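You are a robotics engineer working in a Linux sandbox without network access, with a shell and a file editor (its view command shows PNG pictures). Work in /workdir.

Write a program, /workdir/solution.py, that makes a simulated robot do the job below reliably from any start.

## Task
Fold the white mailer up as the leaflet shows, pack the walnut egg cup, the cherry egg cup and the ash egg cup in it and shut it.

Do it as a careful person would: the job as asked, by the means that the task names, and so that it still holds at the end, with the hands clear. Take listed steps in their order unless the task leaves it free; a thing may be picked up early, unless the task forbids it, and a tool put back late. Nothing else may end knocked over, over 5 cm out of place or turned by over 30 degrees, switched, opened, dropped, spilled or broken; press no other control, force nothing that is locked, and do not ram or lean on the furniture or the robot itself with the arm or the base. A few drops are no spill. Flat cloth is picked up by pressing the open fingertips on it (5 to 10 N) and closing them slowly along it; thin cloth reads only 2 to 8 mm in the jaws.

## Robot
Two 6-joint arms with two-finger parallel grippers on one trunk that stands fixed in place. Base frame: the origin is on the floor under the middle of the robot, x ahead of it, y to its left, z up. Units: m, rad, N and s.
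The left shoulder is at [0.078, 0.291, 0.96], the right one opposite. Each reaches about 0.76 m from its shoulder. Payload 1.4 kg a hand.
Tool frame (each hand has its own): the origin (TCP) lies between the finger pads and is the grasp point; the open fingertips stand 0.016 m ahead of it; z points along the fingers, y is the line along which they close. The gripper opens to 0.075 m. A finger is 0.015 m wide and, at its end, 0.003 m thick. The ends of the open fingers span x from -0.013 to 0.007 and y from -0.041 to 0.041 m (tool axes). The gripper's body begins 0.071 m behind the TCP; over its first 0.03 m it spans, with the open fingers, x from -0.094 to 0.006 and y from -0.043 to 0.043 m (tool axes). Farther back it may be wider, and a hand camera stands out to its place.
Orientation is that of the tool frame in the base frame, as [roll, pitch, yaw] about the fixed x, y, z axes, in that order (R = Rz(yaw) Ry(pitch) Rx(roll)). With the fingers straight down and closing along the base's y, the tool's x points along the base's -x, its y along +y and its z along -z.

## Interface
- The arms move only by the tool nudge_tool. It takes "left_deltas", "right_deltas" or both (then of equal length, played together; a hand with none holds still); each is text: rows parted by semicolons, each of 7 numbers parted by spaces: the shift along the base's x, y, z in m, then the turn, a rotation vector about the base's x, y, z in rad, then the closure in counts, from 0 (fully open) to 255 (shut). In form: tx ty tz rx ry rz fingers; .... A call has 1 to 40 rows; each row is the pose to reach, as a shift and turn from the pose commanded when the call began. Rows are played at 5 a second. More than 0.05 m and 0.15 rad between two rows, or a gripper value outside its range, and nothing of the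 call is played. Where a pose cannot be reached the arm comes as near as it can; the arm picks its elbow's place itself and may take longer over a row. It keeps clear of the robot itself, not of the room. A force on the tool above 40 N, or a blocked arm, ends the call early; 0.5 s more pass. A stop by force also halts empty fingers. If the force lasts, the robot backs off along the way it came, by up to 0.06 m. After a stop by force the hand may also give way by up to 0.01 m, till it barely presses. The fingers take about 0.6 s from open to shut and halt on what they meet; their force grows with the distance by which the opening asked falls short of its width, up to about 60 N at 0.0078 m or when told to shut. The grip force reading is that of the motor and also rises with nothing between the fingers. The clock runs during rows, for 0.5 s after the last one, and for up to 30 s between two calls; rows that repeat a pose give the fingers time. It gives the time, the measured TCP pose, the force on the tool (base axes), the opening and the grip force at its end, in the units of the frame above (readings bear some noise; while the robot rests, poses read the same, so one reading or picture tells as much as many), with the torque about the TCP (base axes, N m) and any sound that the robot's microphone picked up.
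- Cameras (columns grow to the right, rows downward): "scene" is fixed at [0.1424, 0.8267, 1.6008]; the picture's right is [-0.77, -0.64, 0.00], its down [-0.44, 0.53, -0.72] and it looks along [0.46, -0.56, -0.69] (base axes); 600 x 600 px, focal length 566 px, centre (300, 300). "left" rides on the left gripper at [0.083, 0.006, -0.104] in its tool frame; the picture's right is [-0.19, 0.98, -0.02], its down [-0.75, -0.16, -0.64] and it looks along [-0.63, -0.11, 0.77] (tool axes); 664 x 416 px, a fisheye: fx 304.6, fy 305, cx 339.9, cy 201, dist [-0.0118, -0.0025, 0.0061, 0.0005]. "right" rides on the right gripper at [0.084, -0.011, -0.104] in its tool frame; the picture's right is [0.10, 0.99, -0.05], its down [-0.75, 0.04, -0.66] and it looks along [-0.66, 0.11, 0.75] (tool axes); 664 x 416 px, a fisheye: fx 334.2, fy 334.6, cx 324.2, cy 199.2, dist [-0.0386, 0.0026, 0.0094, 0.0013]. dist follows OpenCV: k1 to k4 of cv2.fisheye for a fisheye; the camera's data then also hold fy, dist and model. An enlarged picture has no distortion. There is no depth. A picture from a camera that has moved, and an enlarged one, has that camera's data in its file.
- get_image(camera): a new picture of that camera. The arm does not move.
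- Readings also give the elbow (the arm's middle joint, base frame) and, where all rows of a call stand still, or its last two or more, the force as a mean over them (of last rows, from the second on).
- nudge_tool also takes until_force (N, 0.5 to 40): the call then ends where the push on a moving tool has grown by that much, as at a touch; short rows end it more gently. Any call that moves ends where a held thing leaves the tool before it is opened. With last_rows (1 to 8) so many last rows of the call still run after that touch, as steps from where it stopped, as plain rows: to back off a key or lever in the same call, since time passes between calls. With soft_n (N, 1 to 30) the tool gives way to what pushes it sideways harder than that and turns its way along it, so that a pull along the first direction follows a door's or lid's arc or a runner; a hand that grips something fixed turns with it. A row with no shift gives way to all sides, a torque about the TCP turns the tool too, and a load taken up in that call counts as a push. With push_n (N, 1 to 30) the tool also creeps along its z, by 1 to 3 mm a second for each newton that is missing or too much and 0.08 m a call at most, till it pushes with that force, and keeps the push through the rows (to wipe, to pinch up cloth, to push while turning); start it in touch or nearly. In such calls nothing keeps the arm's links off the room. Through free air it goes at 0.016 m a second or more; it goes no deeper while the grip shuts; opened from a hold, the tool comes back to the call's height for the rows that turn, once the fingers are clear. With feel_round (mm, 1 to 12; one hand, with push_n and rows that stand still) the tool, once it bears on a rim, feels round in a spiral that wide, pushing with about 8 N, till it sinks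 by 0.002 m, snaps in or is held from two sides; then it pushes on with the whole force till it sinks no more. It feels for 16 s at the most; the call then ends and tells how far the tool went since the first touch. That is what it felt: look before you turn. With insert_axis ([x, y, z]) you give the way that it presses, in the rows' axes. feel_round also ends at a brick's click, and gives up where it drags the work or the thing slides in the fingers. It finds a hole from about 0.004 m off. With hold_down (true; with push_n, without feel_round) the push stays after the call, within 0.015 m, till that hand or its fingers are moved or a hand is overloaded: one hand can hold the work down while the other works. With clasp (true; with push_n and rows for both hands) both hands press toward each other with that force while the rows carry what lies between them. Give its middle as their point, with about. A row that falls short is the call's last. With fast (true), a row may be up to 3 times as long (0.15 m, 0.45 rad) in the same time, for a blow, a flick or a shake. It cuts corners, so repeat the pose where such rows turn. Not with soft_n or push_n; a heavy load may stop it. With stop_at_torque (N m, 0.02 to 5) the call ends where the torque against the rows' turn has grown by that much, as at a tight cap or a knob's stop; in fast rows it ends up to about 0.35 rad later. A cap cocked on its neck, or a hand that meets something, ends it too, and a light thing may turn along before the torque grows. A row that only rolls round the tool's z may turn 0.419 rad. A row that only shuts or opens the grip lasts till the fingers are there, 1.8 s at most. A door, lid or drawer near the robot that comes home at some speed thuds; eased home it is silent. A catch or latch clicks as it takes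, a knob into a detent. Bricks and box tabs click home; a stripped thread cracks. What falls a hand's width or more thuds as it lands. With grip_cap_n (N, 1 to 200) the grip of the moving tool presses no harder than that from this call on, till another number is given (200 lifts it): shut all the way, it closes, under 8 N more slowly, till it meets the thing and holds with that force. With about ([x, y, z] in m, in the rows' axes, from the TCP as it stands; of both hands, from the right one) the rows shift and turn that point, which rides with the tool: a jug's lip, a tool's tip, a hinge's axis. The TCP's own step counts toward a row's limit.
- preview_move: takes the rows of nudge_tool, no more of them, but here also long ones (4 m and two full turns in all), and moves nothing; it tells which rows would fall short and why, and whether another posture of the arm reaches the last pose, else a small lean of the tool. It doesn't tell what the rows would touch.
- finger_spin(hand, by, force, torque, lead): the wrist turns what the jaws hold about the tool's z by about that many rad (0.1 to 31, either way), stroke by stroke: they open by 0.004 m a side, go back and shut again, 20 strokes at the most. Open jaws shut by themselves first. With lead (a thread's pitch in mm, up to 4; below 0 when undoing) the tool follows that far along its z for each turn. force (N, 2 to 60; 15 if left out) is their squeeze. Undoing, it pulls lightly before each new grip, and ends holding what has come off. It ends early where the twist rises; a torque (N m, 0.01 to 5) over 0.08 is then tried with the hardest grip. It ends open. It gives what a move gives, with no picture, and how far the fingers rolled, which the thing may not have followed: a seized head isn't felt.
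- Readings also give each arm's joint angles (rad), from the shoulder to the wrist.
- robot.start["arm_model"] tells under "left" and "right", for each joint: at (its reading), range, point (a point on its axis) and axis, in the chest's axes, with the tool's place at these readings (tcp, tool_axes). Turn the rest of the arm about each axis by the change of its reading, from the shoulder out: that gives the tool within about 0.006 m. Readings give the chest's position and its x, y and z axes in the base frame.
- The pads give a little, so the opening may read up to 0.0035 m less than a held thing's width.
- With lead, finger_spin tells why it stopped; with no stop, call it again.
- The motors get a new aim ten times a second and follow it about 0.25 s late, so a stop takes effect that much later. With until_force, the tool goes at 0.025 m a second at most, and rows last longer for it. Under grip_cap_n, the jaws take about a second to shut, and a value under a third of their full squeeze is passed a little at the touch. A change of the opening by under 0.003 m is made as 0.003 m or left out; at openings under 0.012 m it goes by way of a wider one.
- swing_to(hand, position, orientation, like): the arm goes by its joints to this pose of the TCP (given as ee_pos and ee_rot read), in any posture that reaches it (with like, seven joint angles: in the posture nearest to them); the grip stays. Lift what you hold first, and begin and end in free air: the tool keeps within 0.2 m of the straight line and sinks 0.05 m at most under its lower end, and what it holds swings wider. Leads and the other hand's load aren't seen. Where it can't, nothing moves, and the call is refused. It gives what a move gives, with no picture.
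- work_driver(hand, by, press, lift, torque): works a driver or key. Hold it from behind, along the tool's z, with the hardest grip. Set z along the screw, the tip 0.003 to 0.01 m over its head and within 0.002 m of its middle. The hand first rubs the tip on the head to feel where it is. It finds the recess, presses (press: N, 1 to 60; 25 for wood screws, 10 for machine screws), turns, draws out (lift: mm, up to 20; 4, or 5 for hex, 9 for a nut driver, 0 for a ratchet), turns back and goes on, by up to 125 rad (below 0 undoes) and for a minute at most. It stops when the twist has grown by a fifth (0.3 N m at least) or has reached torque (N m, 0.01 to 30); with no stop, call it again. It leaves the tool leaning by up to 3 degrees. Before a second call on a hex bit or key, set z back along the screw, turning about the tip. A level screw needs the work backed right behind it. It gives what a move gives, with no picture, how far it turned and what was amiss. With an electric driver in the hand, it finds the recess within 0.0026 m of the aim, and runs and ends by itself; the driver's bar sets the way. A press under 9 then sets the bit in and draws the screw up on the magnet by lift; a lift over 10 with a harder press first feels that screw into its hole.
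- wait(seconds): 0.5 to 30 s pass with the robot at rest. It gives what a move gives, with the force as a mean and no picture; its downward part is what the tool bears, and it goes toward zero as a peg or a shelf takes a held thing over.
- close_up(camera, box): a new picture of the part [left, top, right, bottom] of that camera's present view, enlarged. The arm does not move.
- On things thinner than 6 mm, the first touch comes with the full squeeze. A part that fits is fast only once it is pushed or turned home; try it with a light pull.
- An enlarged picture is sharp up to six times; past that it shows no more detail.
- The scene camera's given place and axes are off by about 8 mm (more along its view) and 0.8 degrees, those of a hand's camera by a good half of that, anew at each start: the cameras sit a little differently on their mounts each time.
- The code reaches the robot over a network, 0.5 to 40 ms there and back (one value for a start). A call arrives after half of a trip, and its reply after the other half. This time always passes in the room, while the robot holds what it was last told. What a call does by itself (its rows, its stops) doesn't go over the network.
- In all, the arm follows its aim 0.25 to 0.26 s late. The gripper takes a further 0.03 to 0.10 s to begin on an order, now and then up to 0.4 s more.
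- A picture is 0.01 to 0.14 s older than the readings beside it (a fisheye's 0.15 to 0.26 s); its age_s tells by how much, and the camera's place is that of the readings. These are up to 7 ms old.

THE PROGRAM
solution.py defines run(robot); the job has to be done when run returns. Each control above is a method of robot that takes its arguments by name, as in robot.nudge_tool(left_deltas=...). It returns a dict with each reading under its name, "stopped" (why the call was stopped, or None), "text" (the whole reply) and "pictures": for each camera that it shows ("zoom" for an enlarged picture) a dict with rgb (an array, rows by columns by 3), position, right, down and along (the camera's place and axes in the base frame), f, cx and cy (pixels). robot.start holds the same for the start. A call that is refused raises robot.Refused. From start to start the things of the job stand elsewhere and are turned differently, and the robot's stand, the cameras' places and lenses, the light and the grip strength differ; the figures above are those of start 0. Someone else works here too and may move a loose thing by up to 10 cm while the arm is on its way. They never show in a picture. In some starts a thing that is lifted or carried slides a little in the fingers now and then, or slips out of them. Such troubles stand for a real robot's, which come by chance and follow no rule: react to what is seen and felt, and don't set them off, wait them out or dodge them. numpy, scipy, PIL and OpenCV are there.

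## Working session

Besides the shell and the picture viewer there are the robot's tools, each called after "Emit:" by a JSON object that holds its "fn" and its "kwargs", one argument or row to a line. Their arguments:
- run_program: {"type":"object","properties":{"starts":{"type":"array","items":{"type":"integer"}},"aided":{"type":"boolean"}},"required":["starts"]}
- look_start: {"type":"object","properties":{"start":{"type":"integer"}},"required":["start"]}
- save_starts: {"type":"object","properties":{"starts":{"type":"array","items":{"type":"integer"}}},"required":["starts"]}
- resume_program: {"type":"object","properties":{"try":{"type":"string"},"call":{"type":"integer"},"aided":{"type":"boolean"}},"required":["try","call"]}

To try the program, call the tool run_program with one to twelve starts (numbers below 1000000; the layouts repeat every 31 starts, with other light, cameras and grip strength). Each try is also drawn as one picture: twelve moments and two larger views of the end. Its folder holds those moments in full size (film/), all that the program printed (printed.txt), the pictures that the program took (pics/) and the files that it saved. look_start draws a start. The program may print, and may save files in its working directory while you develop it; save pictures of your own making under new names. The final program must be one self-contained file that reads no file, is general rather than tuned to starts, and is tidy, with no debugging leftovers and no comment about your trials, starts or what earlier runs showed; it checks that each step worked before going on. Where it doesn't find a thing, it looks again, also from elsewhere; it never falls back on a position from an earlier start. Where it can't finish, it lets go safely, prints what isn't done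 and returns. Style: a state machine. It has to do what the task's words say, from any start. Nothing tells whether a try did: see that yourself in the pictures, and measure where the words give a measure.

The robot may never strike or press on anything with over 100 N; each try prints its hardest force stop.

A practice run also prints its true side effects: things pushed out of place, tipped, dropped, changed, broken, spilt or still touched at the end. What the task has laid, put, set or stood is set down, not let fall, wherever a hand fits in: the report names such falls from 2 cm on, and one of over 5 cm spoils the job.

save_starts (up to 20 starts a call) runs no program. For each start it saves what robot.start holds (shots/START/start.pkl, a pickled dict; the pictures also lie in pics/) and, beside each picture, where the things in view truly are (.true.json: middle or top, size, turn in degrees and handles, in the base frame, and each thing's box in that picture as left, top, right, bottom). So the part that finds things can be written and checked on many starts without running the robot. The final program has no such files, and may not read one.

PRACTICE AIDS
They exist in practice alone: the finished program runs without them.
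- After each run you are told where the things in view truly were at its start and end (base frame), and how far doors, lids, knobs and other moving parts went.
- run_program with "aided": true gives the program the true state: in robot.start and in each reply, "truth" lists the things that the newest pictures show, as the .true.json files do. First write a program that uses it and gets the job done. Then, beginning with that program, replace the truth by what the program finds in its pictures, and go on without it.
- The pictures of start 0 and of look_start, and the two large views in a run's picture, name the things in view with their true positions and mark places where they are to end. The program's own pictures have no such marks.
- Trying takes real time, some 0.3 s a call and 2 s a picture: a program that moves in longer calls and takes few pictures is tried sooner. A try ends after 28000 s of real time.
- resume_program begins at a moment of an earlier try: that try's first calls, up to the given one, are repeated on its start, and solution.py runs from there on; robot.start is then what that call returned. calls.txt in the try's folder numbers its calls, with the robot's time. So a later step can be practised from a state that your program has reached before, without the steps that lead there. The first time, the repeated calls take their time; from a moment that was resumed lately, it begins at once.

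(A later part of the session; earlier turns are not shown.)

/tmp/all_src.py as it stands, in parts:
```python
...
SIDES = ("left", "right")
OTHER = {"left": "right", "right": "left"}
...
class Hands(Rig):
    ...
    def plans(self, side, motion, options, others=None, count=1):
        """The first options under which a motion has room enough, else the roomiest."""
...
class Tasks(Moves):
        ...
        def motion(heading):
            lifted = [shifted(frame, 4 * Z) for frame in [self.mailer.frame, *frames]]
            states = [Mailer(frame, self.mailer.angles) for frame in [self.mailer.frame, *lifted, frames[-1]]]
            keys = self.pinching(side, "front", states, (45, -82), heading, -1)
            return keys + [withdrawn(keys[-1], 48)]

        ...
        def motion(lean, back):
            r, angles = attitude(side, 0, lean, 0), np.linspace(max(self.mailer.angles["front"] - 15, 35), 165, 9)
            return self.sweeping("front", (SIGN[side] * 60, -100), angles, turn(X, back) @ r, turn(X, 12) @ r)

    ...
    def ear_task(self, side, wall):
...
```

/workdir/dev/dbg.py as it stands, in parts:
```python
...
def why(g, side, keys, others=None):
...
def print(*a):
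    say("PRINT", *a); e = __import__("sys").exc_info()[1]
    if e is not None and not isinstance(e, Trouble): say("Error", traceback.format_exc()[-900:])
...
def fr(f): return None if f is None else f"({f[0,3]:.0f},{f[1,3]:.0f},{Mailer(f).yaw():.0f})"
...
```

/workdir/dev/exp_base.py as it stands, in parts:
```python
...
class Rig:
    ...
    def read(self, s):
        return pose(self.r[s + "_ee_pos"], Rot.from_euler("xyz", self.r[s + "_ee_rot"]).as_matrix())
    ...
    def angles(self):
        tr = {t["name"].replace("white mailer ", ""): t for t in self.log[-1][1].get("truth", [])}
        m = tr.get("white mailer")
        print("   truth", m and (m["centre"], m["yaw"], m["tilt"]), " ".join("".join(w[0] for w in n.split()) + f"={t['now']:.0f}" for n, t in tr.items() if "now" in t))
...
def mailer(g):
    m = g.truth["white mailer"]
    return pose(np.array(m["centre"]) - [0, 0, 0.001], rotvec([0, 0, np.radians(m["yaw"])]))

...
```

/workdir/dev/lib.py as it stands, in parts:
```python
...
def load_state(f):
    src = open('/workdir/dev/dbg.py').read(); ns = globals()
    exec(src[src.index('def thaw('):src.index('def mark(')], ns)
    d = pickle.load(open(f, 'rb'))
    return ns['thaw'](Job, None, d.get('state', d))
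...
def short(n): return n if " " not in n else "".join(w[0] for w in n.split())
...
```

```bash
cd /workdir; wc src/*.py; cat dev/lib.py; cat tmp/r7.py; cat tmp/r2.py
```

```text
    94    352   2390 src/10_geom.py
   134    964   6797 src/20_chain.py
   169    964   7551 src/30_mailer.py
   291   1744  15512 src/40_view.py
   128    927   7319 src/45_bench.py
   383   2098  18883 src/50_rig.py
   262   1495  13489 src/60_hands.py
   179   1771  12133 src/65_moves.py
   117    782   6347 src/68_tasks.py
   279   1527  13978 src/69_porter.py
   458   1999  20601 src/70_job.py
     2      3     38 src/90_run.py
  2496  14626 125038 total
"""offline access to the modules in src/"""
import sys, json, pickle, glob, os, re
open('/tmp/all_src.py', 'w').write("".join(open(_f).read() for _f in sorted(glob.glob('/workdir/src/*.py'))))
exec(compile(open('/tmp/all_src.py').read(), '/tmp/all_src.py', 'exec'))
np.set_printoptions(precision=2, suppress=True, linewidth=200)
def picture(f):
    f = f.replace('.png', '')
    c = json.load(open(f + '.json'))
    c['rgb'] = cv2.imread(f + '.png')[:, :, ::-1].copy()
    return c
def reading(r, s): return pose(np.array(r[s + '_ee_pos']) * 1000, Rotation.from_euler('xyz', r[s + '_ee_rot']).as_matrix())
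def draw(view, mailer, scale=1, reach=3):
    im = cv2.resize(view.rgb[:, :, ::-1].astype(np.uint8), None, fx=scale, fy=scale, interpolation=cv2.INTER_CUBIC)
    o = Outline(view, mailer)
    if len(o.index):
        d, w = o.measure(reach)
        for p, dd, ww in zip(o.pixel, d, w):
            cv2.circle(im, tuple(np.round(((p + .5) * scale - .5) * 8).astype(int)), 8, (0, 200, 0) if ww > .5 and abs(dd) < 1.5 else (0, 0, 255), -1, cv2.LINE_AA, 3)
    return im
def grid(ims, cols, out='/workdir/tmp/m.png'):
    h = max(i.shape[0] for i in ims); w = max(i.shape[1] for i in ims)
    rows = -(-len(ims) // cols)
    m = np.zeros((rows * h, cols * w, 3), np.uint8)
    for k, i in enumerate(ims):
        m[k // cols * h:k // cols * h + i.shape[0], k % cols * w:k % cols * w + i.shape[1]] = i
    cv2.imwrite(out, m)
def load_state(f):
    src = open('/workdir/dev/dbg.py').read(); ns = globals()
    exec(src[src.index('def thaw('):src.index('def mark(')], ns)
    d = pickle.load(open(f, 'rb'))
    return ns['thaw'](Job, None, d.get('state', d))
LONG = {"front": "front wall", "back": "back wall", "lid": "lid", "tuck": "tuck flap"}
for _s in SIDES: LONG.update({_s + " front ear": _s + " front ear", _s + " back ear": _s + " back ear", _s + " outer": _s + " outer wall", _s + " top": _s + " wall top", _s + " inner": _s + " inner wall", _s + " wing": _s + " lid wing"})
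def short(n): return n if " " not in n else "".join(w[0] for w in n.split())
def unpack(d):
    v = View.__new__(View); v.__dict__.update(d); v.rgb = v.rgb.astype(np.float32)
    v.soft = cv2.GaussianBlur(v.rgb, (0, 0), 0.6); v.pale = cv2.GaussianBlur(0.7 * v.rgb[..., 2] + 0.3 * v.rgb[..., 1], (0, 0), 0.6); return v
def case(f):
    d = pickle.load(open(f, 'rb')); g = load_state(f)
    true = {n: d['truth'][LONG[n]]['now'] for n in NAMES[1:] if LONG[n] in d['truth'] and d['age'][LONG[n]] <= 1}
    return g, d['camera'], unpack(d['view']), true, d['truth'].get('white mailer')
def label(im, t): cv2.putText(im, t, (4, 14), 0, 0.5, (0, 255, 255), 1, cv2.LINE_AA); return im
_src = open('/workdir/dev/dbg.py').read(); exec(_src[_src.index('def why('):_src.index('def snap(')]); exec(_src[_src.index('def fr(f)'):_src.index('def _spy(cls')])
def last_state(d): return load_state(max(glob.glob(d + '/state_*.pkl'), key=os.path.getmtime))
exec(open('/workdir/dev/lib.py').read())
g = load_state('runs/103_start27/state_483.pkl'); foot = g.cups[0]; g.forget_cup(foot)
for lean in (12, 36):
    for roll in (120, 150, 180, 210): print(lean, roll, why(g, "right", g.gripping(foot, roll, lean, OPEN)))
im = cv2.cvtColor((255 * ~g.bench.taken).astype(np.uint8), cv2.COLOR_GRAY2BGR); print(CELLS[0,0], CELLS[-1,-1], CELL, im.shape)
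near = np.linalg.norm(CELLS[..., :2] - foot[:2], axis=-1) < 20; im[near] = (0, 0, 255)
im[np.abs(g.bench.depth(CELLS if CELLS.shape[-1] == 3 else level(CELLS, 0))) < CELL / 2] = (255, 0, 0)
im = cv2.resize(im[::-1, ::-1], None, fx=3, fy=3, interpolation=0)
grid([im, cv2.imread('runs/103_start27/c486.jpg')], 2)
exec(open('/workdir/dev/lib.py').read())
g = load_state('runs/103_start61/state_458.pkl')
print(fr(g.mailer.frame), {short(k): round(v) for k, v in g.mailer.angles.items()})
for s in SIDES:
    t = g.tuck_task(s)
    for o in t.options:
        print(s, o, why(g, s, t.motion(*o)))
    p = g.plans(s, t.motion, t.options)
    if p:
        for o in t.holds:
            print('  hold', o, why(g, OTHER[s], t.brace(OTHER[s], *o), np.vstack(p[0].swept)))
```

```bash
cd /workdir; cat src/60_hands.py src/68_tasks.py; sed -n 1,150p src/69_porter.py
```

```text
# ---------------------------------------------------------------- what the hands can do

Key = namedtuple("Key", "way mailer touching")
Plan = namedtuple("Plan", "margin option q swept")
Task = namedtuple("Task", "side motion options brace holds roll during", defaults=(None, (), 0, slice(None)))
Team = namedtuple("Team", "margin work held")


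def leaning(toward, degrees, camera):
    """Tool axes with the fingers down, the hand leaning toward one side and its camera on another."""
    return turn(np.cross(Z, unit(toward)), degrees) @ axes(-Z, camera)


def attitude(side, toward, lean, camera):
    """The same in the mailer's axes, for either side: bearings count from outward (0) by the front (90)."""
    outward, sense = X * SIGN[side], -SIGN[side]
    return leaning(turn(Z, sense * toward) @ outward, lean, turn(Z, sense * camera) @ outward)


def tip_at(point, r, tip=TIP):
    return pose(point - r @ tip, r)


def withdrawn(key, distance):
    return key._replace(way=Way(key.way.pose @ pose(-distance * Z), key.way.gap, pace=15))


def weighted(key, down):
    return key._replace(way=key.way._replace(force=key.way.force - down * Z))


def moving(crease):
    return [name for name, carried in zip(NAMES, CARRIED[crease]) if carried]


def backed(mailer, name, spot, r, finger=0):
    """The shut hand (axes r), or one finger of it, with its tip behind a spot of a panel and just touching it."""
    placed = mailer.placement(name)
    tool = tip_at(apply(placed, [spot[0], spot[1], 0]), r)
    skin = np.where(FINGER_SKIN * Y * finger < 0, 0, FINGER_SKIN)
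    skin = apply(invert(placed) @ tool, skin)
    under = panel_at(skin)
    return shifted(tool, -skin[under == NAMES.index(name), 2].max(initial=0) * placed[:3, 2])


def caged(mailer, name, spot, r, slack=0.0):
    """The jaws round a folded crease: one fingertip on a spot of the flap, the other finger behind its parent."""
    parent = PANELS[name].parent
    across = r[:, 1] @ mailer.placement(parent)[:3, 2]
    tool = backed(mailer, name, spot, r, np.sign(across))
    face = apply(invert(mailer.placement(parent)) @ tool, FINGER_SKIN * [1, 0, 1])
    over = (panel_at(face) == NAMES.index(parent)) | (FINGER_SKIN[:, 2] == TIP[2])
    gap = np.clip(face[over, 2].max() / abs(across) + slack, 0, OPEN)
    return Key(Way(tool @ pose(-np.sign(across) * gap / 2 * Y), gap, pace=5), mailer, moving(parent))


class Hands(Rig):
    """Plans motions for one or both hands, holds the mailer and moves it about."""
    ENOUGH, TIGHT = 8.0, -3.0

    def rate(self, side, keys, option=None):
        """How much room an arm has all through a motion; None if it can't make it."""
        arm, margin, swept, first = self.arms[side], 99.0, [], None
        for way, mailer, touching in keys:
            q = self.posture(side, way.pose)
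            if q is None:
                return None
            loaded = q + arm.give(q, np.array(way.force, float))
            if (loaded < arm.chain.limits[:, 0]).any() or (loaded > arm.chain.limits[:, 1]).any():
                return None
            first = q if first is None else first
            balls = arm.chain.balls(q, way.gap)
            card = self.mailer.gap(balls) if q is first else mailer.gap(balls, touching)
            margin = min(margin, card, self.room(balls) - 4, self.elbow_room(arm.nominal.balls(loaded, way.gap)))
            if way.force[2] < -3:
                margin = min(margin, self.bench.depth(apply(way.pose, TIP)) - 3)
            sunk = balls[balls[:, 2] < self.mailer.frame[2, 3] - 3]
            margin = (-self.bench.depth(sunk) - sunk[:, 3] - 5).min(initial=margin)
            swept.append(balls)
            if margin < self.TIGHT:
                return None
        return Plan(margin, option, first, np.array(swept))

    def plans(self, side, motion, options, others=None, count=1):
        """The first options under which a motion has room enough, else the roomiest."""
        found = []
        for option in options:
            plan = self.rate(side, motion(*option), option)
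            if plan and others is not None:
                plan = plan._replace(margin=min(plan.margin, ball_gap(np.vstack(plan.swept), others) - 10))
            found += [plan] if plan else []
            if sum(p.margin >= self.ENOUGH for p in found) >= count:
                break
        return sorted(found, key=lambda p: -min(p.margin, self.ENOUGH))[:count]

    def park(self, side):
        """Takes a hand aside, where its arm hides least of the mailer from the scene camera."""
        self.let_go(side)
        arm, view = self.arms[side], View(self.first_pictures["scene"])

        def shown(q):
            view.put(view.given, arm.chain.balls(q, OPEN))
            return view.shows(place(self.mailer.placements(), EDGE_PANEL, EDGE_POINT)).mean().round(1)

        spots = [np.array([x, -SIGN[side] * 550, 1000]) for x in ((240, 80) if side == "left" else (240,))]
        q = max((arm.nominal.guess(pose(spot, axes(-Z, arm.chain.points[0] - spot))) for spot in spots), key=shown)
        if np.abs(q - arm.q).max() > 0.1:
            self.travel(side, q, arm.gap)

    def vantage(self, side, target, worth, ranges=(190, 330), count=25):
        """Takes a hand to where worth(view, q) is highest among random views of a target."""
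        self.let_go(side)
        arm, found = self.arms[side], []
        other = self.arms[OTHER[side]].balls()
        view, home = View(self.first_pictures[side]), (arm.chain.points[0] - target) * [1, 1, 0]
        for _ in range(2500):
            lean, roll = self.random.normal(0, 75, 2)
            r = leaning(turn(Z, lean) @ home, self.random.uniform(0, 60), turn(Z, roll) @ home)
            sight = r @ arm.mount[:3, :3] @ unit([self.random.uniform(-0.4, 0.4), self.random.uniform(-0.35, 0), 1])
            tool = tip_at(target - self.random.uniform(*ranges) * sight, r, arm.mount[:3, 3])
            q = self.posture(side, tool) if tool[2, 3] > self.mailer.frame[2, 3] + 75 + self.caution else None
            if q is None:
                continue
            balls = arm.chain.balls(q, OPEN)
            if min(self.room(balls), min(self.mailer.gap(balls), ball_gap(balls, other) - 10) - self.caution) > 15:
                view.put(tool @ arm.mount, np.vstack([balls, other]))
                found.append((worth(view, q), q))
                if len(found) == count:
                    break
        if not found:
            raise Trouble(f"the {side} hand finds no place to look from")
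        self.travel(side, max(found, key=lambda entry: entry[0])[1], OPEN)

    def inspect(self, side, *names):
        """Lets go and looks at the mailer from where its place and some creases show best."""
        arm = self.arms[side]
        names = [name for name in set(names).union(*self.rivals) if not name.endswith(("top", "inner"))]

        def worth(view, q):
            pivot = arm.chain.forward(q)[0][:3, 3]
            fit = Fit(view, self.mailer, pivot, np.diag([25] * 3 + [0.0004] * 3), self.doubt)
            edges = Outline(view, self.mailer)
            weight = np.where(edges.free, 0.6, 0.3) * np.minimum(edges.facing / 0.45, 1) ** 3
            jacobian = fit.jacobian(edges) * weight[:, None]
            doubt = np.degrees(np.sqrt(np.diag(np.linalg.inv(jacobian.T @ jacobian + fit.prior))[5:]))
            return (min(edges.free.sum(), 300) / 100 - sum(np.log(0.6 + doubt[NAMES.index(name)]) for name in names)
                    - 0.15 * np.linalg.norm(q - arm.q))

        for attempt, clear in enumerate((0.83, 0.78, 0.74, 0.7, 0.6)):
            for name in filter(self.loose, NAMES[1:]):
                self.doubt[name] = max(self.doubt[name], min(4 * attempt, 9))
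            self.doubt.update({name: max(self.doubt[name], 4) for name in names})
            self.vantage(side, apply(self.mailer.frame, [0, 20, 40]), worth, (250, 370))
            fit = self.locate(side)
            known = self.mailer.angles["lid"] > 80 or all(self.doubt[name] < 2.5 + attempt for name in names)
            if fit and fit.found.mean() > clear and known:
                self.rivals = []
                return
            if not fit:
                self.park(OTHER[side])
                self.locate("scene")
        raise Trouble("the mailer doesn't look as it should")

    def follow(self, side, keys, **options):
        """Plays keys; where the jaws shut, it makes sure that they hold the card before going on."""
        shut = next((k + 1 for k in range(1, len(keys)) if keys[k - 1].way.gap and not keys[k].way.gap), None)
        if not self.move(side, *(key.way for key in keys[:shut]), **options):
            raise Trouble(f"the {side} hand was stopped")
        if shut:
            self.check_pinch(side)
            self.follow(side, keys[shut:], **options)

    def check_pinch(self, side):
        if self.arms[side].opening < 0.3 * CARD:
            raise Trouble(f"no card is in the {side} jaws")

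    def approach(self, side, q, gap):
        """Takes a hand to the start of a motion and makes sure that the mailer is still where it was."""
        frame = self.mailer.frame
        self.travel(side, q, gap)
        self.settle(side)
        if not any(self.locate(camera) for camera in (side, OTHER[side], "scene")):
            raise Trouble("the mailer isn't to be seen where it was")
        if np.linalg.norm(difference(self.mailer.frame, frame) * [1, 1, 1, 150, 150, 150]) > 25:
            raise Trouble("the mailer has moved")

    def hold(self, side, brace, plan):
        self.let_go(side)
        self.approach(side, plan.q, brace(side, *plan.option)[0].way.gap)
        keys = brace(side, *plan.option)
        self.holding[side] = plan.option, keys[0].way.gap, 48
        self.follow(side, keys)
        changed = keys[-1].mailer.angles.items() - self.mailer.angles.items()
        self.expect({name: min(angle, 90) for name, angle in changed}, 3)

    def let_go(self, side):
        """A hand that is at the card eases off, opens and draws back."""
        if side in self.holding:
            arm, (_, gap, reach) = self.arms[side], self.holding.pop(side)
            tool, gap = arm.tool(), max(gap, arm.gap)
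            outs = [shifted(tool, share * reach * unit(up * Z - tool[:3, 2]))
                    for share in (1, 0.6) for up in (0, 0.7, 3)]
            out = next((out for out in outs if self.posture(side, out, 0.01) is not None), tool)
            self.move(side, *(Way(tool, width) for width in np.linspace(arm.gap, gap, 3)),
                      Way(shifted(tool, 0.3 * (out - tool)[:3, 3]), gap), Way(out, gap, pace=15), grip_cap_n=200)

    def rolling(self, side, tool, degrees):
        """Where a holding hand goes to lift the other hand's side of the mailer."""
        return Way(self.mailer.rolled(OTHER[side], degrees).frame @ invert(self.mailer.frame) @ tool)

    def arrange(self, task):
        """The roomiest plans for a task's working and holding hand."""
        helper, best = OTHER[task.side], Team(-99, None, None)
        kept = self.holding.get(helper, [None])[0]
        for work in self.plans(task.side, task.motion, task.options, count=3 if task.brace else 1):
            if not task.brace:
                return Team(work.margin, work, None)
            states = [key.mailer for key in task.motion(*work.option)[task.during]]

            def holding(*option):
                keys = task.brace(helper, *option)
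                way, mailer, touching = keys[-1]
                mine = {name: a for name, a in mailer.angles.items() if a != self.mailer.angles[name]}
                keys += [Key(self.rolling(helper, way.pose, task.roll), mailer.rolled(task.side, task.roll), touching)]
                return keys + [Key(way, mailer.folded(state.angles | mine), touching) for state in states[::-2]]

            holds = sorted(task.holds, key=lambda option: option != kept)
            for held in self.plans(helper, holding, holds, np.vstack(work.swept[task.during])):
                if min(work.margin, held.margin) > best.margin:
                    best = Team(min(work.margin, held.margin), work, held)
            if best.margin >= min(self.ENOUGH, work.margin):
                break
        return best

    def later_hold(self, task):
        """The plan for the holding hand once the working hand has begun."""
        held = self.arrange(task._replace(options=self.holding[task.side][:1])).held
        if not held:
            raise Trouble("no hand can hold the mailer")
        return held

    def prepare(self, task, gap=0, reach=48):
        """One hand takes hold, the other goes to its start; gives its keys.

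        Afterwards that hand will let go by opening to gap and drawing back by reach."""
        side, helper = task.side, OTHER[task.side]
        margin, work, held = self.arrange(task)
        if margin < self.TIGHT:
            raise Trouble("the arms have no room")
        self.let_go(side)
        if not held:
            if helper in self.holding or ball_gap(self.arms[helper].balls(), np.vstack(work.swept)) < 40:
                self.park(helper)
        elif self.holding.get(helper, [None])[0] != held.option:
            if ball_gap(self.arms[side].balls(), np.vstack(held.swept)) < 40:
                self.park(side)
            self.hold(helper, task.brace, held)
        self.approach(side, work.q, task.motion(*work.option)[0].way.gap)
        self.holding[side] = work.option, gap, reach
        return task.motion(*work.option)


class Tasks(Moves):
    """Each fold as a motion with its options, and the ways to hold the mailer meanwhile."""
    TRAY_HOLDS = [("front", {"front": 94}, (x, -95), heading, -1, 7)
                  for x, heading in ((45, 135), (35, 145), (45, 125), (45, 115), (45, 105))]

    def presses(self, *spots):
        return [(spot, toward, lean, camera) for lean in (25, 38, 12) for spot in spots for toward in (30, 0, 65)
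                for camera in (90, 45, 135)]

    def carry_task(self, side, frames):
        def motion(heading):
            lifted = [shifted(frame, 4 * Z) for frame in [self.mailer.frame, *frames]]
            states = [Mailer(frame, self.mailer.angles) for frame in [self.mailer.frame, *lifted, frames[-1]]]
            keys = self.pinching(side, "front", states, (45, -82), heading, -1)
            return keys + [withdrawn(keys[-1], 48)]

        return Task(side, motion, [(110,), (125,), (140,), (90,)])

    def fork_task(self, side):
        s = SIGN[side]
        options = [(s * 50, s * toward, tilt * toward, lean, 118)
                   for lean in (14, 11, 9) for toward in (1, -1) for tilt in (15, 30)]
        return Task(side, self.forking, options, self.pressing, self.presses((50, -15), (70, 10)))

    def front_task(self, side):
        def motion(lean, back):
            r, angles = attitude(side, 0, lean, 0), np.linspace(max(self.mailer.angles["front"] - 15, 35), 165, 9)
            return self.sweeping("front", (SIGN[side] * 60, -100), angles, turn(X, back) @ r, turn(X, 12) @ r)

        options = [(lean, back) for back in (12, 4, -4) for lean in (25, 35, 15)]
        return Task(side, motion, options, self.pressing, self.presses((50, 25), (70, 35)))

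    def back_tasks(self, side):
        """While the wing of a flat blank is taken, the front wall is held; while the wall is swung, the flat card."""
        options = [(spot, heading, *wing) for wing in ((15, 0, -15), (15, 5, -8))
                   for spot, heading in (((95, 190), 195), ((95, 190), 180), ((90, 165), 195))]
        task = Task(side, functools.partial(self.swinging, side), options, self.pressing, self.presses((130, -20)))
        if self.mailer.angles["back"] >= 20:
            return [task]
        pinches = [("front", {}, (45, -80), heading, -1, 0) for heading in (110, 125, 140)]
        return [task._replace(brace=self.clamping, holds=pinches, roll=12, during=slice(7)),
                task._replace(during=slice(6, None))]

    def ear_task(self, side, wall):
        name = f"{side} {wall} ear"

        def motion(first, last):
            spot = SIGN[side] * 130, 76 if wall == "back" else -72
            angles = np.linspace(self.mailer.angles[name] - 20 - min(self.doubt[name], 10), 155, 7)
            return self.sweeping(name, spot, angles, attitude(side, *first), attitude(side, *last))

        options = {"front": [((toward, 30, camera), (20, 32, 80)) for camera in (10, 30) for toward in (40, 20, 0)],
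                   "back": [((25, 52, 118), (75, 40, 95)), ((25, 52, 118), (55, 36, 95)),
                            ((15, 42, 100), (40, 33, 95))]}
        holds = [("front", {"front": 76}, (45, -92), heading, -1, 4) for heading in (110, 125, 135)]
        return Task(side, motion, options[wall], self.clamping, holds)

    def upright_task(self, side, goal):
        options = [("front", {"front": goal}, (45, -92), heading, -1, 5) for heading in (110, 125, 135)]
        return Task(side, functools.partial(self.clamping, side), options)

    def wall_task(self, side, first):
        other = OTHER[side]
        holds = [(other + " outer", {}, (112, 0), heading, 1, 8) for heading in (160, 145, 175)]
        if first:
            ear = other + " back ear"
            holds = [(ear, {"back": 90, ear: 90}, (122, 93), heading, 1, 8) for heading in (235, 225, 245)]
        return Task(side, functools.partial(self.wiping, side), [(20,), (10,), (30,)], self.clamping, holds,
                    0 if self.sprung(side) else 11)

    def straddle_task(self, side):
        return Task(side, functools.partial(self.straddling, side), [(20,), (10,), (30,)])

    def seat_task(self, side):
        options = [(lean, tilt) for lean in (52, 45) for tilt in (15, 25, 5)]
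        return Task(side, functools.partial(self.seating, side), options)

    def wing_task(self, side):
        path = [(8, 0), (8, 30), (8, 60), (8, 90), (8, 115), (4, 62)]
        motion = functools.partial(self.twisting, side, side + " wing", path, (106, 188))
        return Task(side, motion, [(225,), (210,), (240,)], self.clamping, self.TRAY_HOLDS)

    def squeeze_task(self, side, goal):
        options = [(heading, lean, flip) for lean in (10, 0, -10) for heading in (210, 225, 195) for flip in (1, -1)]
        return Task(side, functools.partial(self.squeezing, side, goal), options, self.clamping, self.TRAY_HOLDS)

    def tuck_task(self, side):
        """Under a lid that leans forward there is no room to hold the front wall, so a side wall is pressed down."""
        path = [(0, 20), (-25, 60), (-45, 95), (-60, 115), (-33, 62)]
        hold = self.clamping, self.TRAY_HOLDS
        if self.mailer.angles["lid"] > 7:
            hold = self.seating, [(lean, tilt, -42) for lean in (52, 60, 45) for tilt in (15, 30, 0, 42, -15)]
        motion = functools.partial(self.twisting, side, "tuck", path, (25, 252))
        return Task(side, motion, [(225,), (240,), (255,)], *hold)

    def cup_task(self, side, spot):
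        def motion(roll, lean):
            return self.gripping(apply(self.mailer.frame, spot), roll, lean, 56)

        return Task(side, motion, [(roll, lean) for lean in (24, 36, 12) for roll in range(0, 360, 15)])

    def lid_task(self, side):
        def motion(lean):
            r = attitude(side, 0, lean, 90)
            keys = self.sweeping("lid", (0, 205), np.linspace(self.mailer.angles["lid"] - 5, 90, 3), r, r)
            keys.append(keys[-1]._replace(way=keys[-1].way._replace(force=-7 * Z)))
            return [key._replace(touching=NAMES) for key in keys]

        return Task(side, motion, [(15,), (30,)])

    def shut_task(self, side):
        def motion(tilt, back):
            return self.catching(side, tilt, back) + self.shutting(side, tilt)

        return Task(side, motion, [(45, -36), (45, -30), (52, -30)], self.clamping, self.TRAY_HOLDS, 0, slice(9))


# ---------------------------------------------------------------- moving things about

class Porter(Tasks):
    """Brings the mailer to where a task has room, and finds and carries the cups."""
    DRAG_SPOTS = [(0, 20), (0, 85), (0, -72), (0, 170), (0, 248),
                  *mirrored([(103, 185), (176, 0), (118, 0), (112, 82), (112, -72)])]

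    def __init__(self, robot):
        super().__init__(robot)
        self.last_cup, self.taken_from, self.shades = None, None, []

    def leeway(self, mailer, shifts=np.zeros(3)):
        """How far a mailer stays from the things on the table and from tipping over its edge."""
        points = place(mailer.placements(), EDGE_PANEL[::4], EDGE_POINT[::4]) + shifts[..., None, :]
        free = self.bench.clearance(points)
        for foot in self.cups:
            free = np.minimum(free, np.linalg.norm((points - foot)[..., :2], axis=-1) - 30)
        return np.minimum(free.min(-1), self.bench.depth(points.mean(-2)) - 50)

    def best_place(self, frames, tasks):
        """The first of the frames in which all tasks have room, else the roomiest; and its margin."""
        mailer, best = self.mailer, (self.TIGHT, None)
        for frame in frames:
            self.mailer, margin = Mailer(frame, mailer.angles), 99
            if frame is mailer.frame or self.leeway(self.mailer) > 12:
                for task in tasks:
                    margin = min(margin, self.arrange(task).margin) if margin > best[0] else margin
                best = (margin, frame) if margin > best[0] else best
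                if best[0] > 3:
                    break
        self.mailer = mailer
        return best

    def path(self, goal):
        """Frames in which the mailer passes the things on the table on its way to a goal."""
        start, frames, aside = self.mailer.frame, [], np.zeros(3)
        middle = apply(invert(start), place(self.mailer.placements(), EDGE_PANEL, EDGE_POINT).mean(0))
        shift, angle = apply(goal, middle) - apply(start, middle), np.degrees(difference(goal, start)[5])
        count = int(np.ceil(max(abs(angle) / 6, np.linalg.norm(shift) / 15, 1)))
        shifts = level(np.mgrid[-160:161:8, -160:161:8].reshape(2, -1).T, 0)
        ends = [self.leeway(Mailer(frame, self.mailer.angles)) for frame in (start, goal)]
        for k in range(1, count):
            frame = shifted(about(apply(start, middle), turn(Z, angle * k / count)) @ start, shift * k / count)
            need = min(20, ends[0] + 5 * k, ends[1] + 5 * (count - k))
            lack = np.maximum(need - self.leeway(Mailer(frame, self.mailer.angles), shifts), 0)
            aside = shifts[np.argmin(8 * lack + np.linalg.norm(shifts - aside * (1 - 1 / (count - k + 1)), axis=1))]
            frames.append(shifted(frame, aside))
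        return frames + [goal]

    def on_table(self, y, depth, yaw=0.0):
        """The frame that lies a depth behind the table's edge."""
        x = (depth - self.bench.depth(y * Y)) / self.bench.inward[0]
        return pose([x, y, self.mailer.frame[2, 3]], turn(Z, yaw))

    def make_room(self, frames, *tasks, enough=1):
        """Moves the mailer toward one of the frames until the tasks have room, or no hand can move it farther."""
        if self.best_place([self.mailer.frame], tasks)[0] > enough:
            return
        goal = self.best_place([self.mailer.frame, *frames], tasks)[1]
        for _ in range(14):
            if goal is None:
                raise Trouble("there is no place for the next fold")
            if goal is self.mailer.frame:
                return
            if not self.is_at(goal):
                side = (self.drag if self.mailer.angles["front"] < 30 else self.carry)(self.path(goal))
                if side is None:
                    return
                self.inspect(side)
            if self.best_place([self.mailer.frame], tasks)[0] > (self.TIGHT if self.is_at(goal) else enough):
                return
            if self.is_at(goal):
                frames = [frame for frame in frames if frame is not goal]
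                goal = self.best_place(frames, tasks)[1]
        raise Trouble("the mailer doesn't get to its place")

    def is_at(self, frame):
        return np.linalg.norm(difference(frame, self.mailer.frame) * [1, 1, 0, 0, 0, 150]) < 7

    def drag_plans(self, frames, sides):
        """Plans for one hand, or for two that press far apart, to slide the blank through the frames; or None."""
        def spot_plans(side):
            motion = functools.partial(self.dragging, side, frames)
            return [plan for spot in self.DRAG_SPOTS
                    for plan in self.plans(side, motion, [(spot, 15), (spot, 30), (spot, 42)]) if plan.margin > 2]

        def apart(team):
            return np.linalg.norm(np.subtract(team[0].option[0], team[-1].option[0]))

        def clear(first, second):
            return all(ball_gap(a, b) > 20 for a, b in zip(first.swept, second.swept))

        for team in sorted(itertools.product(*map(spot_plans, sides)), key=apart, reverse=True):
            if len(team) == 1 or apart(team) > 220 and clear(*team):
                return dict(zip(sides, team))
        return None

    def drag(self, frames):
        """Slides the flat blank through as many of the frames as the hands can; gives a hand used.

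        One hand alone can't turn it."""
        start = self.mailer.frame
        unturned = [pose(frame[:3, 3], start[:3, :3]) for frame in frames]
        for sides, count in itertools.product((SIDES, ["left"], ["right"]), (7, 5, 3, 2, 1)):
            way = [start] + (frames if sides is SIDES else unturned)[:count]
            plans = self.drag_plans(way, sides)
            if plans:
                break
        else:
            return None
        ways = {}
        for side, plan in plans.items():
            self.let_go(OTHER[side])
            if not ways and ball_gap(self.arms[OTHER[side]].balls(), np.vstack(plan.swept)) < 30:
                self.park(OTHER[side])
            self.let_go(side)
            self.approach(side, plan.q, 0)
            ways[side] = [key.way for key in self.dragging(side, way, *plan.option)]
        self.holding = {side: (None, 0, 60) for side in sides}
        self.play({side: self.arms[side].rows(ways[side][:4]) for side in sides})
        self.play({side: self.arms[side].rows(ways[side][4:], 2) for side in sides})
        self.rests_at(way[-1], 15, 6)
        self.play({side: self.arms[side].rows([Way(self.arms[side].tool())], 4) for side in sides})
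        for side in sides:
            self.let_go(side)
        return sides[-1]

    def carry(self, frames):
        """A hand carries the mailer by its front wall through as many of the frames as it can; gives that hand."""
        for share, side in itertools.product((1, 0.6, 0.3), SIDES[::-1]):
            way = frames[:int(np.ceil(share * len(frames)))]
            task = self.carry_task(side, way)
            if self.arrange(task).margin > 0:
                keys = self.prepare(task, 36)
                self.follow(side, keys[:-1])
                self.rests_at(way[-1], 6, 3)
                return side
        return None

    def search_cups(self):
        """Looks over the table, first where a cup was last seen, until all three are accounted for."""
        likely = self.mailer.frame[1, 3] - 330 if self.last_cup is None else self.last_cup[1]
        cells = np.array([self.on_table(y, depth)[:3, 3] for y in range(-700, 600, 40) for depth in range(20, 400, 40)])
        unseen = np.exp(-np.abs(cells[:, 1] - likely) / 200 - self.bench.depth(cells) / 400)
        unseen *= self.bench.clearance(cells) > 10
        neighbours = np.linalg.norm(cells[:, None] - cells, axis=2) < 130

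        def shown(view):
            return view.shows(cells[:, None] + CUP_RIM).all(1) & (unit(view.camera[:3, 3] - cells)[:, 2] > 0.7)
```

```bash
cd /workdir; grep -n "PRINT\|^--" runs/109_start128/out.txt | head -30; awk '/^-- fold_ears 182/,/^-- fold_ears 219/' runs/109_start128/out.txt | cut -c1-260
```

```text
22:-- clear_cups 52
26:-- clear_cups 64
30:-- clear_cups 78
41:-- fold_front 104
45:-- fold_front 120
56:-- fold_back 156
66:-- fold_ears 182
69:-- fold_ears 192
73:-- fold_ears 212
76:PRINT fold_ears: there is no place for the next fold
80:-- fold_ears 219
83:PRINT fold_ears: there is no place for the next fold
87:-- fold_ears 223
90:PRINT fold_ears: there is no place for the next fold
94:-- fold_ears 227
97:PRINT fold_ears: there is no place for the next fold
101:-- fold_ears 231
104:PRINT fold_ears: there is no place for the next fold
108:-- fold_ears 235
111:PRINT fold_ears: there is no place for the next fold
115:-- fold_ears 239
118:PRINT fold_ears: there is no place for the next fold
122:-- fold_ears 243
125:PRINT fold_ears: there is no place for the next fold
129:-- fold_ears 247
132:PRINT fold_ears: there is no place for the next fold
133:PRINT Not done: fold ears, fold walls, fold wings, fold tuck, pack, shut, check lid, leave
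-- fold_ears 182
[185] look l 0.91x298 0.1s box=[405  52 744],-88,0 est=[397.5  41.5 742.4],-88.3 
[192] look l 0.85x573 1.3s box=[405  52 744],-88,0 est=[396.   40.8 742.4],-88.5  back=69/69 lid=?/-21 lbe=91/93 lw=?/0
-- fold_ears 192
[200] look l 0.90x395 0.3s box=[405  52 744],-88,0 est=[397.   42.1 742.5],-88.3  front=75/77
[206] look r 0.88x416 0.1s box=[405  52 744],-87,0 est=[396.6  42.4 742.2],-88.1 
[212] look r 0.84x440 1.6s box=[405  52 744],-87,0 est=[397.9  41.6 742.3],-87.7  rfe=92/93
-- fold_ears 212
  best_place -3 None 0s
  best_place -3 None 0s
PRINT fold_ears: there is no place for the next fold
[214] look s 0.87x558 0.1s box=[404  52 744],-87,0 est=[397.4  42.6 742.4],-87.8 
[219] look r 0.89x439 0.3s box=[404  52 744],-87,0 est=[396.7  42.3 742.3],-87.6  rw=-8/-9
  search_cups [[469, -399], [383, -400], [553, -401]] true [ 485 -386  764] [ 398 -388  764] [ 567 -385  764] edge 300,1.7 0s
-- fold_ears 219
```

```bash
cd /workdir; sed -n 1,175p src/70_job.py; cat > tmp/s1.py <<'E'
exec(open('/workdir/dev/lib.py').read())
g = load_state('runs/109_start128/state_219.pkl')
print(fr(g.mailer.frame), {short(k): round(v) for k, v in g.mailer.angles.items()}, {short(k): round(v,1) for k, v in g.doubt.items()})
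for s in SIDES:
    t = g.ear_task(s, "back")
    for o in t.options:
        print(s, o, why(g, s, t.motion(*o)))
    p = g.plans(s, t.motion, t.options)
    if p:
        for o in t.holds:
            print('  hold', o, why(g, OTHER[s], t.brace(OTHER[s], *o), np.vstack(p[0].swept)))
E
OMP_NUM_THREADS=1 python3 tmp/s1.py; sed -n 41,66p runs/109_start128/out.txt | cut -c1-200
```

```text
# ---------------------------------------------------------------- the job

class Job(Porter):
    """A state machine: each state looks whether its step is done, else works at it once; it gives the next state."""
    STEPS = {"find_mailer": 3, "survey": 4, "clear_cups": 10, "fold_front": 8, "fold_back": 6, "fold_ears": 12,
             "fold_walls": 12, "fold_wings": 18, "fold_tuck": 10, "pack": 18, "shut": 7, "check_lid": 7, "leave": 3}
    CUP_SPOTS = np.array([(-45, -6, CARD), (0, 22, CARD), (45, -6, CARD)])

    def __init__(self, robot):
        super().__init__(robot)
        self.calibrated, self.tries = set(), Counter()

    def work(self, state="find_mailer"):
        troubled = False
        while state != "done":
            self.tries[state] += 1
            if self.tries[state] > self.STEPS[state]:
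                return self.give_up(state)
            try:
                if troubled:
                    self.recover()
                state, troubled = getattr(self, state)(), False
            except Exception as trouble:
                print(f"{state}: {trouble}")
                troubled = True
        print("The mailer is folded, packed and shut.")

    def free_hands(self, look=False):
        for side in list(self.holding)[::-1]:
            arm = self.arms[side]
            if arm.laden and arm.opening > 20:
                self.travel(side, self.taken_from[0], 0)
                self.set_down(side, self.taken_from[1])
            arm.laden = False
            self.let_go(side)
        if look:
            self.locate("scene")
        for side in SIDES * 2:
            with contextlib.suppress(Trouble):
                self.park(side)

    def recover(self):
        self.doubt.update(dict.fromkeys(set().union(*self.rivals), 25))
        if self.bench:
            self.free_hands(look=not self.caution)
        if not self.caution:
            self.inspect("right")
            self.search_cups()

    def give_up(self, state):
            if self.bench:
                self.free_hands()
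        steps = list(self.STEPS)
        print("Not done:", ", ".join(step.replace("_", " ") for step in steps[steps.index(state):]))

    def work_frames(self):
        """Places between the arms, with the lid pointing away from the robot or a little to its left."""
        depths = {-90: (100, 84, 120), -62: (125, 109, 145, 96, 84, 72)}
        return [self.on_table(y, depth, yaw) for yaw in depths for y in (40, 80, 0, 115, -40) for depth in depths[yaw]]

    def lid_frames(self):
        """The same places, first those that suit packing and shutting."""
        return sorted(self.work_frames(),
                      key=lambda frame: (-round(Mailer(frame).yaw()), frame[0, 3] > 487, abs(frame[1, 3] + 10)))

    def begin(self, task, gap=0, reach=48):
        self.make_room(self.work_frames(), task)
        return self.prepare(task, gap, reach)

    def find_mailer(self):
        self.belief = Belief()
        view = self.view("scene")
        self.mailer, self.album = Mailer(find_blank(view, range(680, 820, 30))[1]), []
        self.belief.put(self.mailer.frame)
        fit = self.fit("scene", view)
        self.bench = Bench([view], self.mailer.frame)
        self.free_hands()
        return "survey" if fit else "find_mailer"

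    def map_bench(self):
        for view, camera in self.album:
            view.camera = self.mailer.frame @ camera
        self.bench = Bench([view for view, _ in self.album], self.mailer.frame)

    def survey(self):
        self.map_bench()
        for side in SIDES:
            if side not in self.calibrated:
                self.calibrate(side)
                self.calibrated.add(side)
        self.free_hands()
        self.look("scene")
        self.map_bench()
        self.caution = 0
        self.search_cups()
        return "clear_cups"

    def calibrate_mount(self, side):
        """Finds the hand camera's true place from its own fingertips, seen against the blank."""
        arm = self.arms[side]
        tips = np.array([[6, s * (OPEN / 2 + 0.8), 16] for s in (-1, 1)])

        def worth(view, q):
            eye = view.camera[:3, 3]
            pixels = view.project(apply(arm.chain.forward(q)[0], tips))
            around = (pixels[:, None] + np.mgrid[-50:51:20, -50:51:20].reshape(2, -1).T).reshape(-1, 2)
            on_card = np.isfinite(cast(self.mailer.placements(), eye, view.rays(around)).min(0))
            return on_card.mean() - 0.01 * np.linalg.norm(q - arm.q)

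        for _ in range(4):
            self.vantage(side, apply(self.mailer.frame, 20 * Y), worth, (230, 330), 50)
            view = self.view(side)
            pixels = [find_fingertip(view, p) for p in apply(arm.tool(), tips)]
            if all(p is not None for p in pixels):
                fit = least_squares(lambda d: (view.project(apply(arm.tool(), tips - d)) - pixels).ravel(), np.zeros(3))
                if np.abs(fit.fun).max() < 2.5 and np.linalg.norm(fit.x) < 32:
                    arm.mount = shifted(arm.mount, fit.x)
                    view.camera = arm.tool() @ arm.mount
                    return view
        raise Trouble(f"the {side} camera doesn't show the fingertips")

    def calibrate(self, side):
        arm = self.arms[side]
        self.park(OTHER[side])
        good = bool(self.fit(side, self.calibrate_mount(side)))

        def worth(view, q):
            spread = self.belief.expect(side, arm.chain.sensitivity(q), arm.chain.forward(q)[0][:3, 3])[1]
            return np.linalg.slogdet(spread)[1] + min(len(Outline(view, self.mailer).index), 330) / 15

        for _ in range(9):
            self.vantage(side, apply(self.mailer.frame, 20 * Y), worth, (200, 350))
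            good += bool(self.look(side))
            if good == 5:
                return
        raise Trouble(f"the {side} camera doesn't show the mailer")

    def clear_cups(self):
        """Sets the cups aside, where the hands won't meet them while they fold."""
        for foot in sorted(self.cups, key=lambda foot: foot[1]):
            if -335 < foot[1] < 480 and self.set_aside(foot):
                return "clear_cups"
        return "fold_front"

    def set_aside(self, foot):
        spots = [self.on_table(y, max(70, self.bench.depth(np.array([370, y, 0]))) + more)[:3, 3]
                 for y in (-400, -485, -570, 540) for more in (0, 85, 170)]
        spots = [spot for spot in spots if spot[0] < 610 and self.bench.clearance(spot) > 70
                 and all(np.linalg.norm(spot - other) > 78 for other in self.cups)]
        return self.move_cup(foot, sorted(spots, key=lambda spot: np.linalg.norm(spot - foot)), 20)

    def fold_front(self):
        angle, side = self.mailer.angles["front"], "right"
        if angle > 84 - max(self.tries["fold_front"] - 4, 0):
            return "fold_back"
        yaw = np.degrees(np.arctan2(-self.bench.inward[0], self.bench.inward[1]))
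        frames = [self.on_table(y, depth, yaw) for y in range(-100, 400, 15) for depth in (88, 80, 96)]
        frames.sort(key=lambda frame: abs(frame[1, 3] - self.mailer.frame[1, 3]) / 20
                    - min(self.leeway(Mailer(frame)), 35) + abs(self.bench.depth(frame[:3, 3]) - 88))
        tasks = [self.fork_task(side)] * int(angle < 30) + [self.front_task(side)]
        self.make_room(frames[:30], *tasks)
        keys = self.prepare(tasks[0])
        if angle < 30:
            self.intend({"front": 56}, 24)
            self.follow(side, keys)
        else:
            self.intend({"front": 86}, 12)
            self.expect({f"{end} front ear": -15 for end in SIDES}, 10)
            self.follow(side, keys)
            self.move(side, keys[-1].way._replace(force=-8 * Z))
            self.wait(20)
            self.follow(side, keys[:3:-1])
        self.inspect(side)
        return "fold_front"
(397,42,-88) {'front': 76, 'back': 69, 'lid': -20, 'tuck': 0, 'lfe': 90, 'lbe': 93, 'lo': 0, 'lt': 1, 'li': 1, 'lw': 1, 'rfe': 93, 'rbe': -1, 'ro': 0, 'rt': 0, 'ri': 0, 'rw': -9} {'front': np.float64(0.6), 'back': np.float64(0.5), 'lid': np.float64(0.8), 'tuck': np.float64(1.4), 'lfe': np.float64(1.0), 'lbe': np.float64(0.9), 'lo': np.float64(0.3), 'lt': np.float64(0.5), 'li': np.float64(0.5), 'lw': np.float64(1.1), 'rfe': np.float64(0.5), 'rbe': np.float64(0.9), 'ro': np.float64(0.3), 'rt': np.float64(0.5), 'ri': np.float64(0.6), 'rw': np.float64(1.5)}
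left ((25, 52, 118), (75, 40, 95)) plat 65, card 36, card 29, card 24, card 19, card 19, card 21, card 18
left ((25, 52, 118), (55, 36, 95)) plat 65, card 36, card 29, card 25, card 22, card 23, card 25, card 17
left ((15, 42, 100), (40, 33, 95)) card 64, card 27, card 21, card 20, card 18, card 16, card 16, card 14
  hold ('front', {'front': 76}, (45, -92), 110, -1, 4) arm 58, arm 33, arm 33, arm 33, arm 34, arm 34
  hold ('front', {'front': 76}, (45, -92), 125, -1, 4) plat 70, card 36, card 35, card 33, card 33, card 33
  hold ('front', {'front': 76}, (45, -92), 135, -1, 4) card 69, card 28, card 27, card 26, card 26, card 26
right ((25, 52, 118), (75, 40, 95)) card 20, things -14, things 12, things 36, card 39, card 21, card 18, card 18
right ((25, 52, 118), (55, 36, 95)) card 20, things -14, things 8, things 34, card 39, card 25, card 22, card 17
right ((15, 42, 100), (40, 33, 95)) things -16, things -41, things -13, things 12, things 18, card 27, card 27, card 17
-- fold_front 104
[109] look l 0.95x394 0.2s box=[388 194 744],-89,0 est=[383.2 183.9 743. ],-89.3 
[113] look r 0.89x291 0.2s box=[388 194 744],-89,0 est=[382.  184.7 743.1],-89.6 
[120] look r 0.96x491 1.5s box=[388 194 744],-89,0 est=[382.7 184.6 743. ],-89.4  front=90/91 lfe=-13/-14 rfe=-13/-13
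-- fold_front 120
=== MARK fold_back t=0 real=326 call 120
  best_place -3 None 0s
  best_place 4 (352,90,-120) 2s
[125] look r 0.89x348 0.2s box=[388 194 744],-89,0 est=[383.3 183.8 743.1],-89.5  front=90/89
  carry right (352,90,-120) 23s
[130] look r 0.93x352 0.2s box=[356 102 744],-118,0 est=[349.4  93.1 743.1],-119.2 
[134] look l 0.96x324 0.2s box=[356 102 744],-118,0 est=[347.5  93.  743.4],-119.2  lfe=-13/-12
[140] look r 0.98x198 0.1s box=[353 103 744],-119,0 est=[345.1  93.7 743.4],-119.1 
[148] look l 0.92x405 0.5s box=[351 104 749],-119,5 est=[343.9  96.1 743.3],-119.6  back=6/7 lid=9/8 lfe=-14/-14 rw=14/14~2
[156] look r 0.89x441 2.0s box=[347 104 744],-121,0 est=[340.5  94.2 742.7],-121.4  front=89/91 back=78/78 lid=-19/-19 rw=-8/-7
-- fold_back 156
=== MARK fold_ears t=0 real=482 call 156
  best_place -3 None 0s
  best_place 11 (399,40,-90) 0s
[163] look r 0.70x244 1.4s box=[347 105 744],-121,0 est=[340.5  95.4 742.6],-121.4 
  carry right (399,40,-90) 24s
[168] look r 0.90x442 0.2s box=[404  53 744],-88,0 est=[398.7  42.3 742.8],-89.3  front=88/89 back=76/76
[171] look r 0.83x338 0.6s box=[404  53 744],-88,0 est=[397.2  43.7 742.4],-89.1 
[176] look l 0.91x453 0.2s box=[405  52 744],-88,0 est=[396.   42.6 742.4],-88.3  front=76/75 back=74/74
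[182] look l 0.92x551 1.2s box=[405  52 744],-88,0 est=[397.7  41.7 742.4],-88.2  lfe=91/91 lw=1/2
-- fold_ears 182
```

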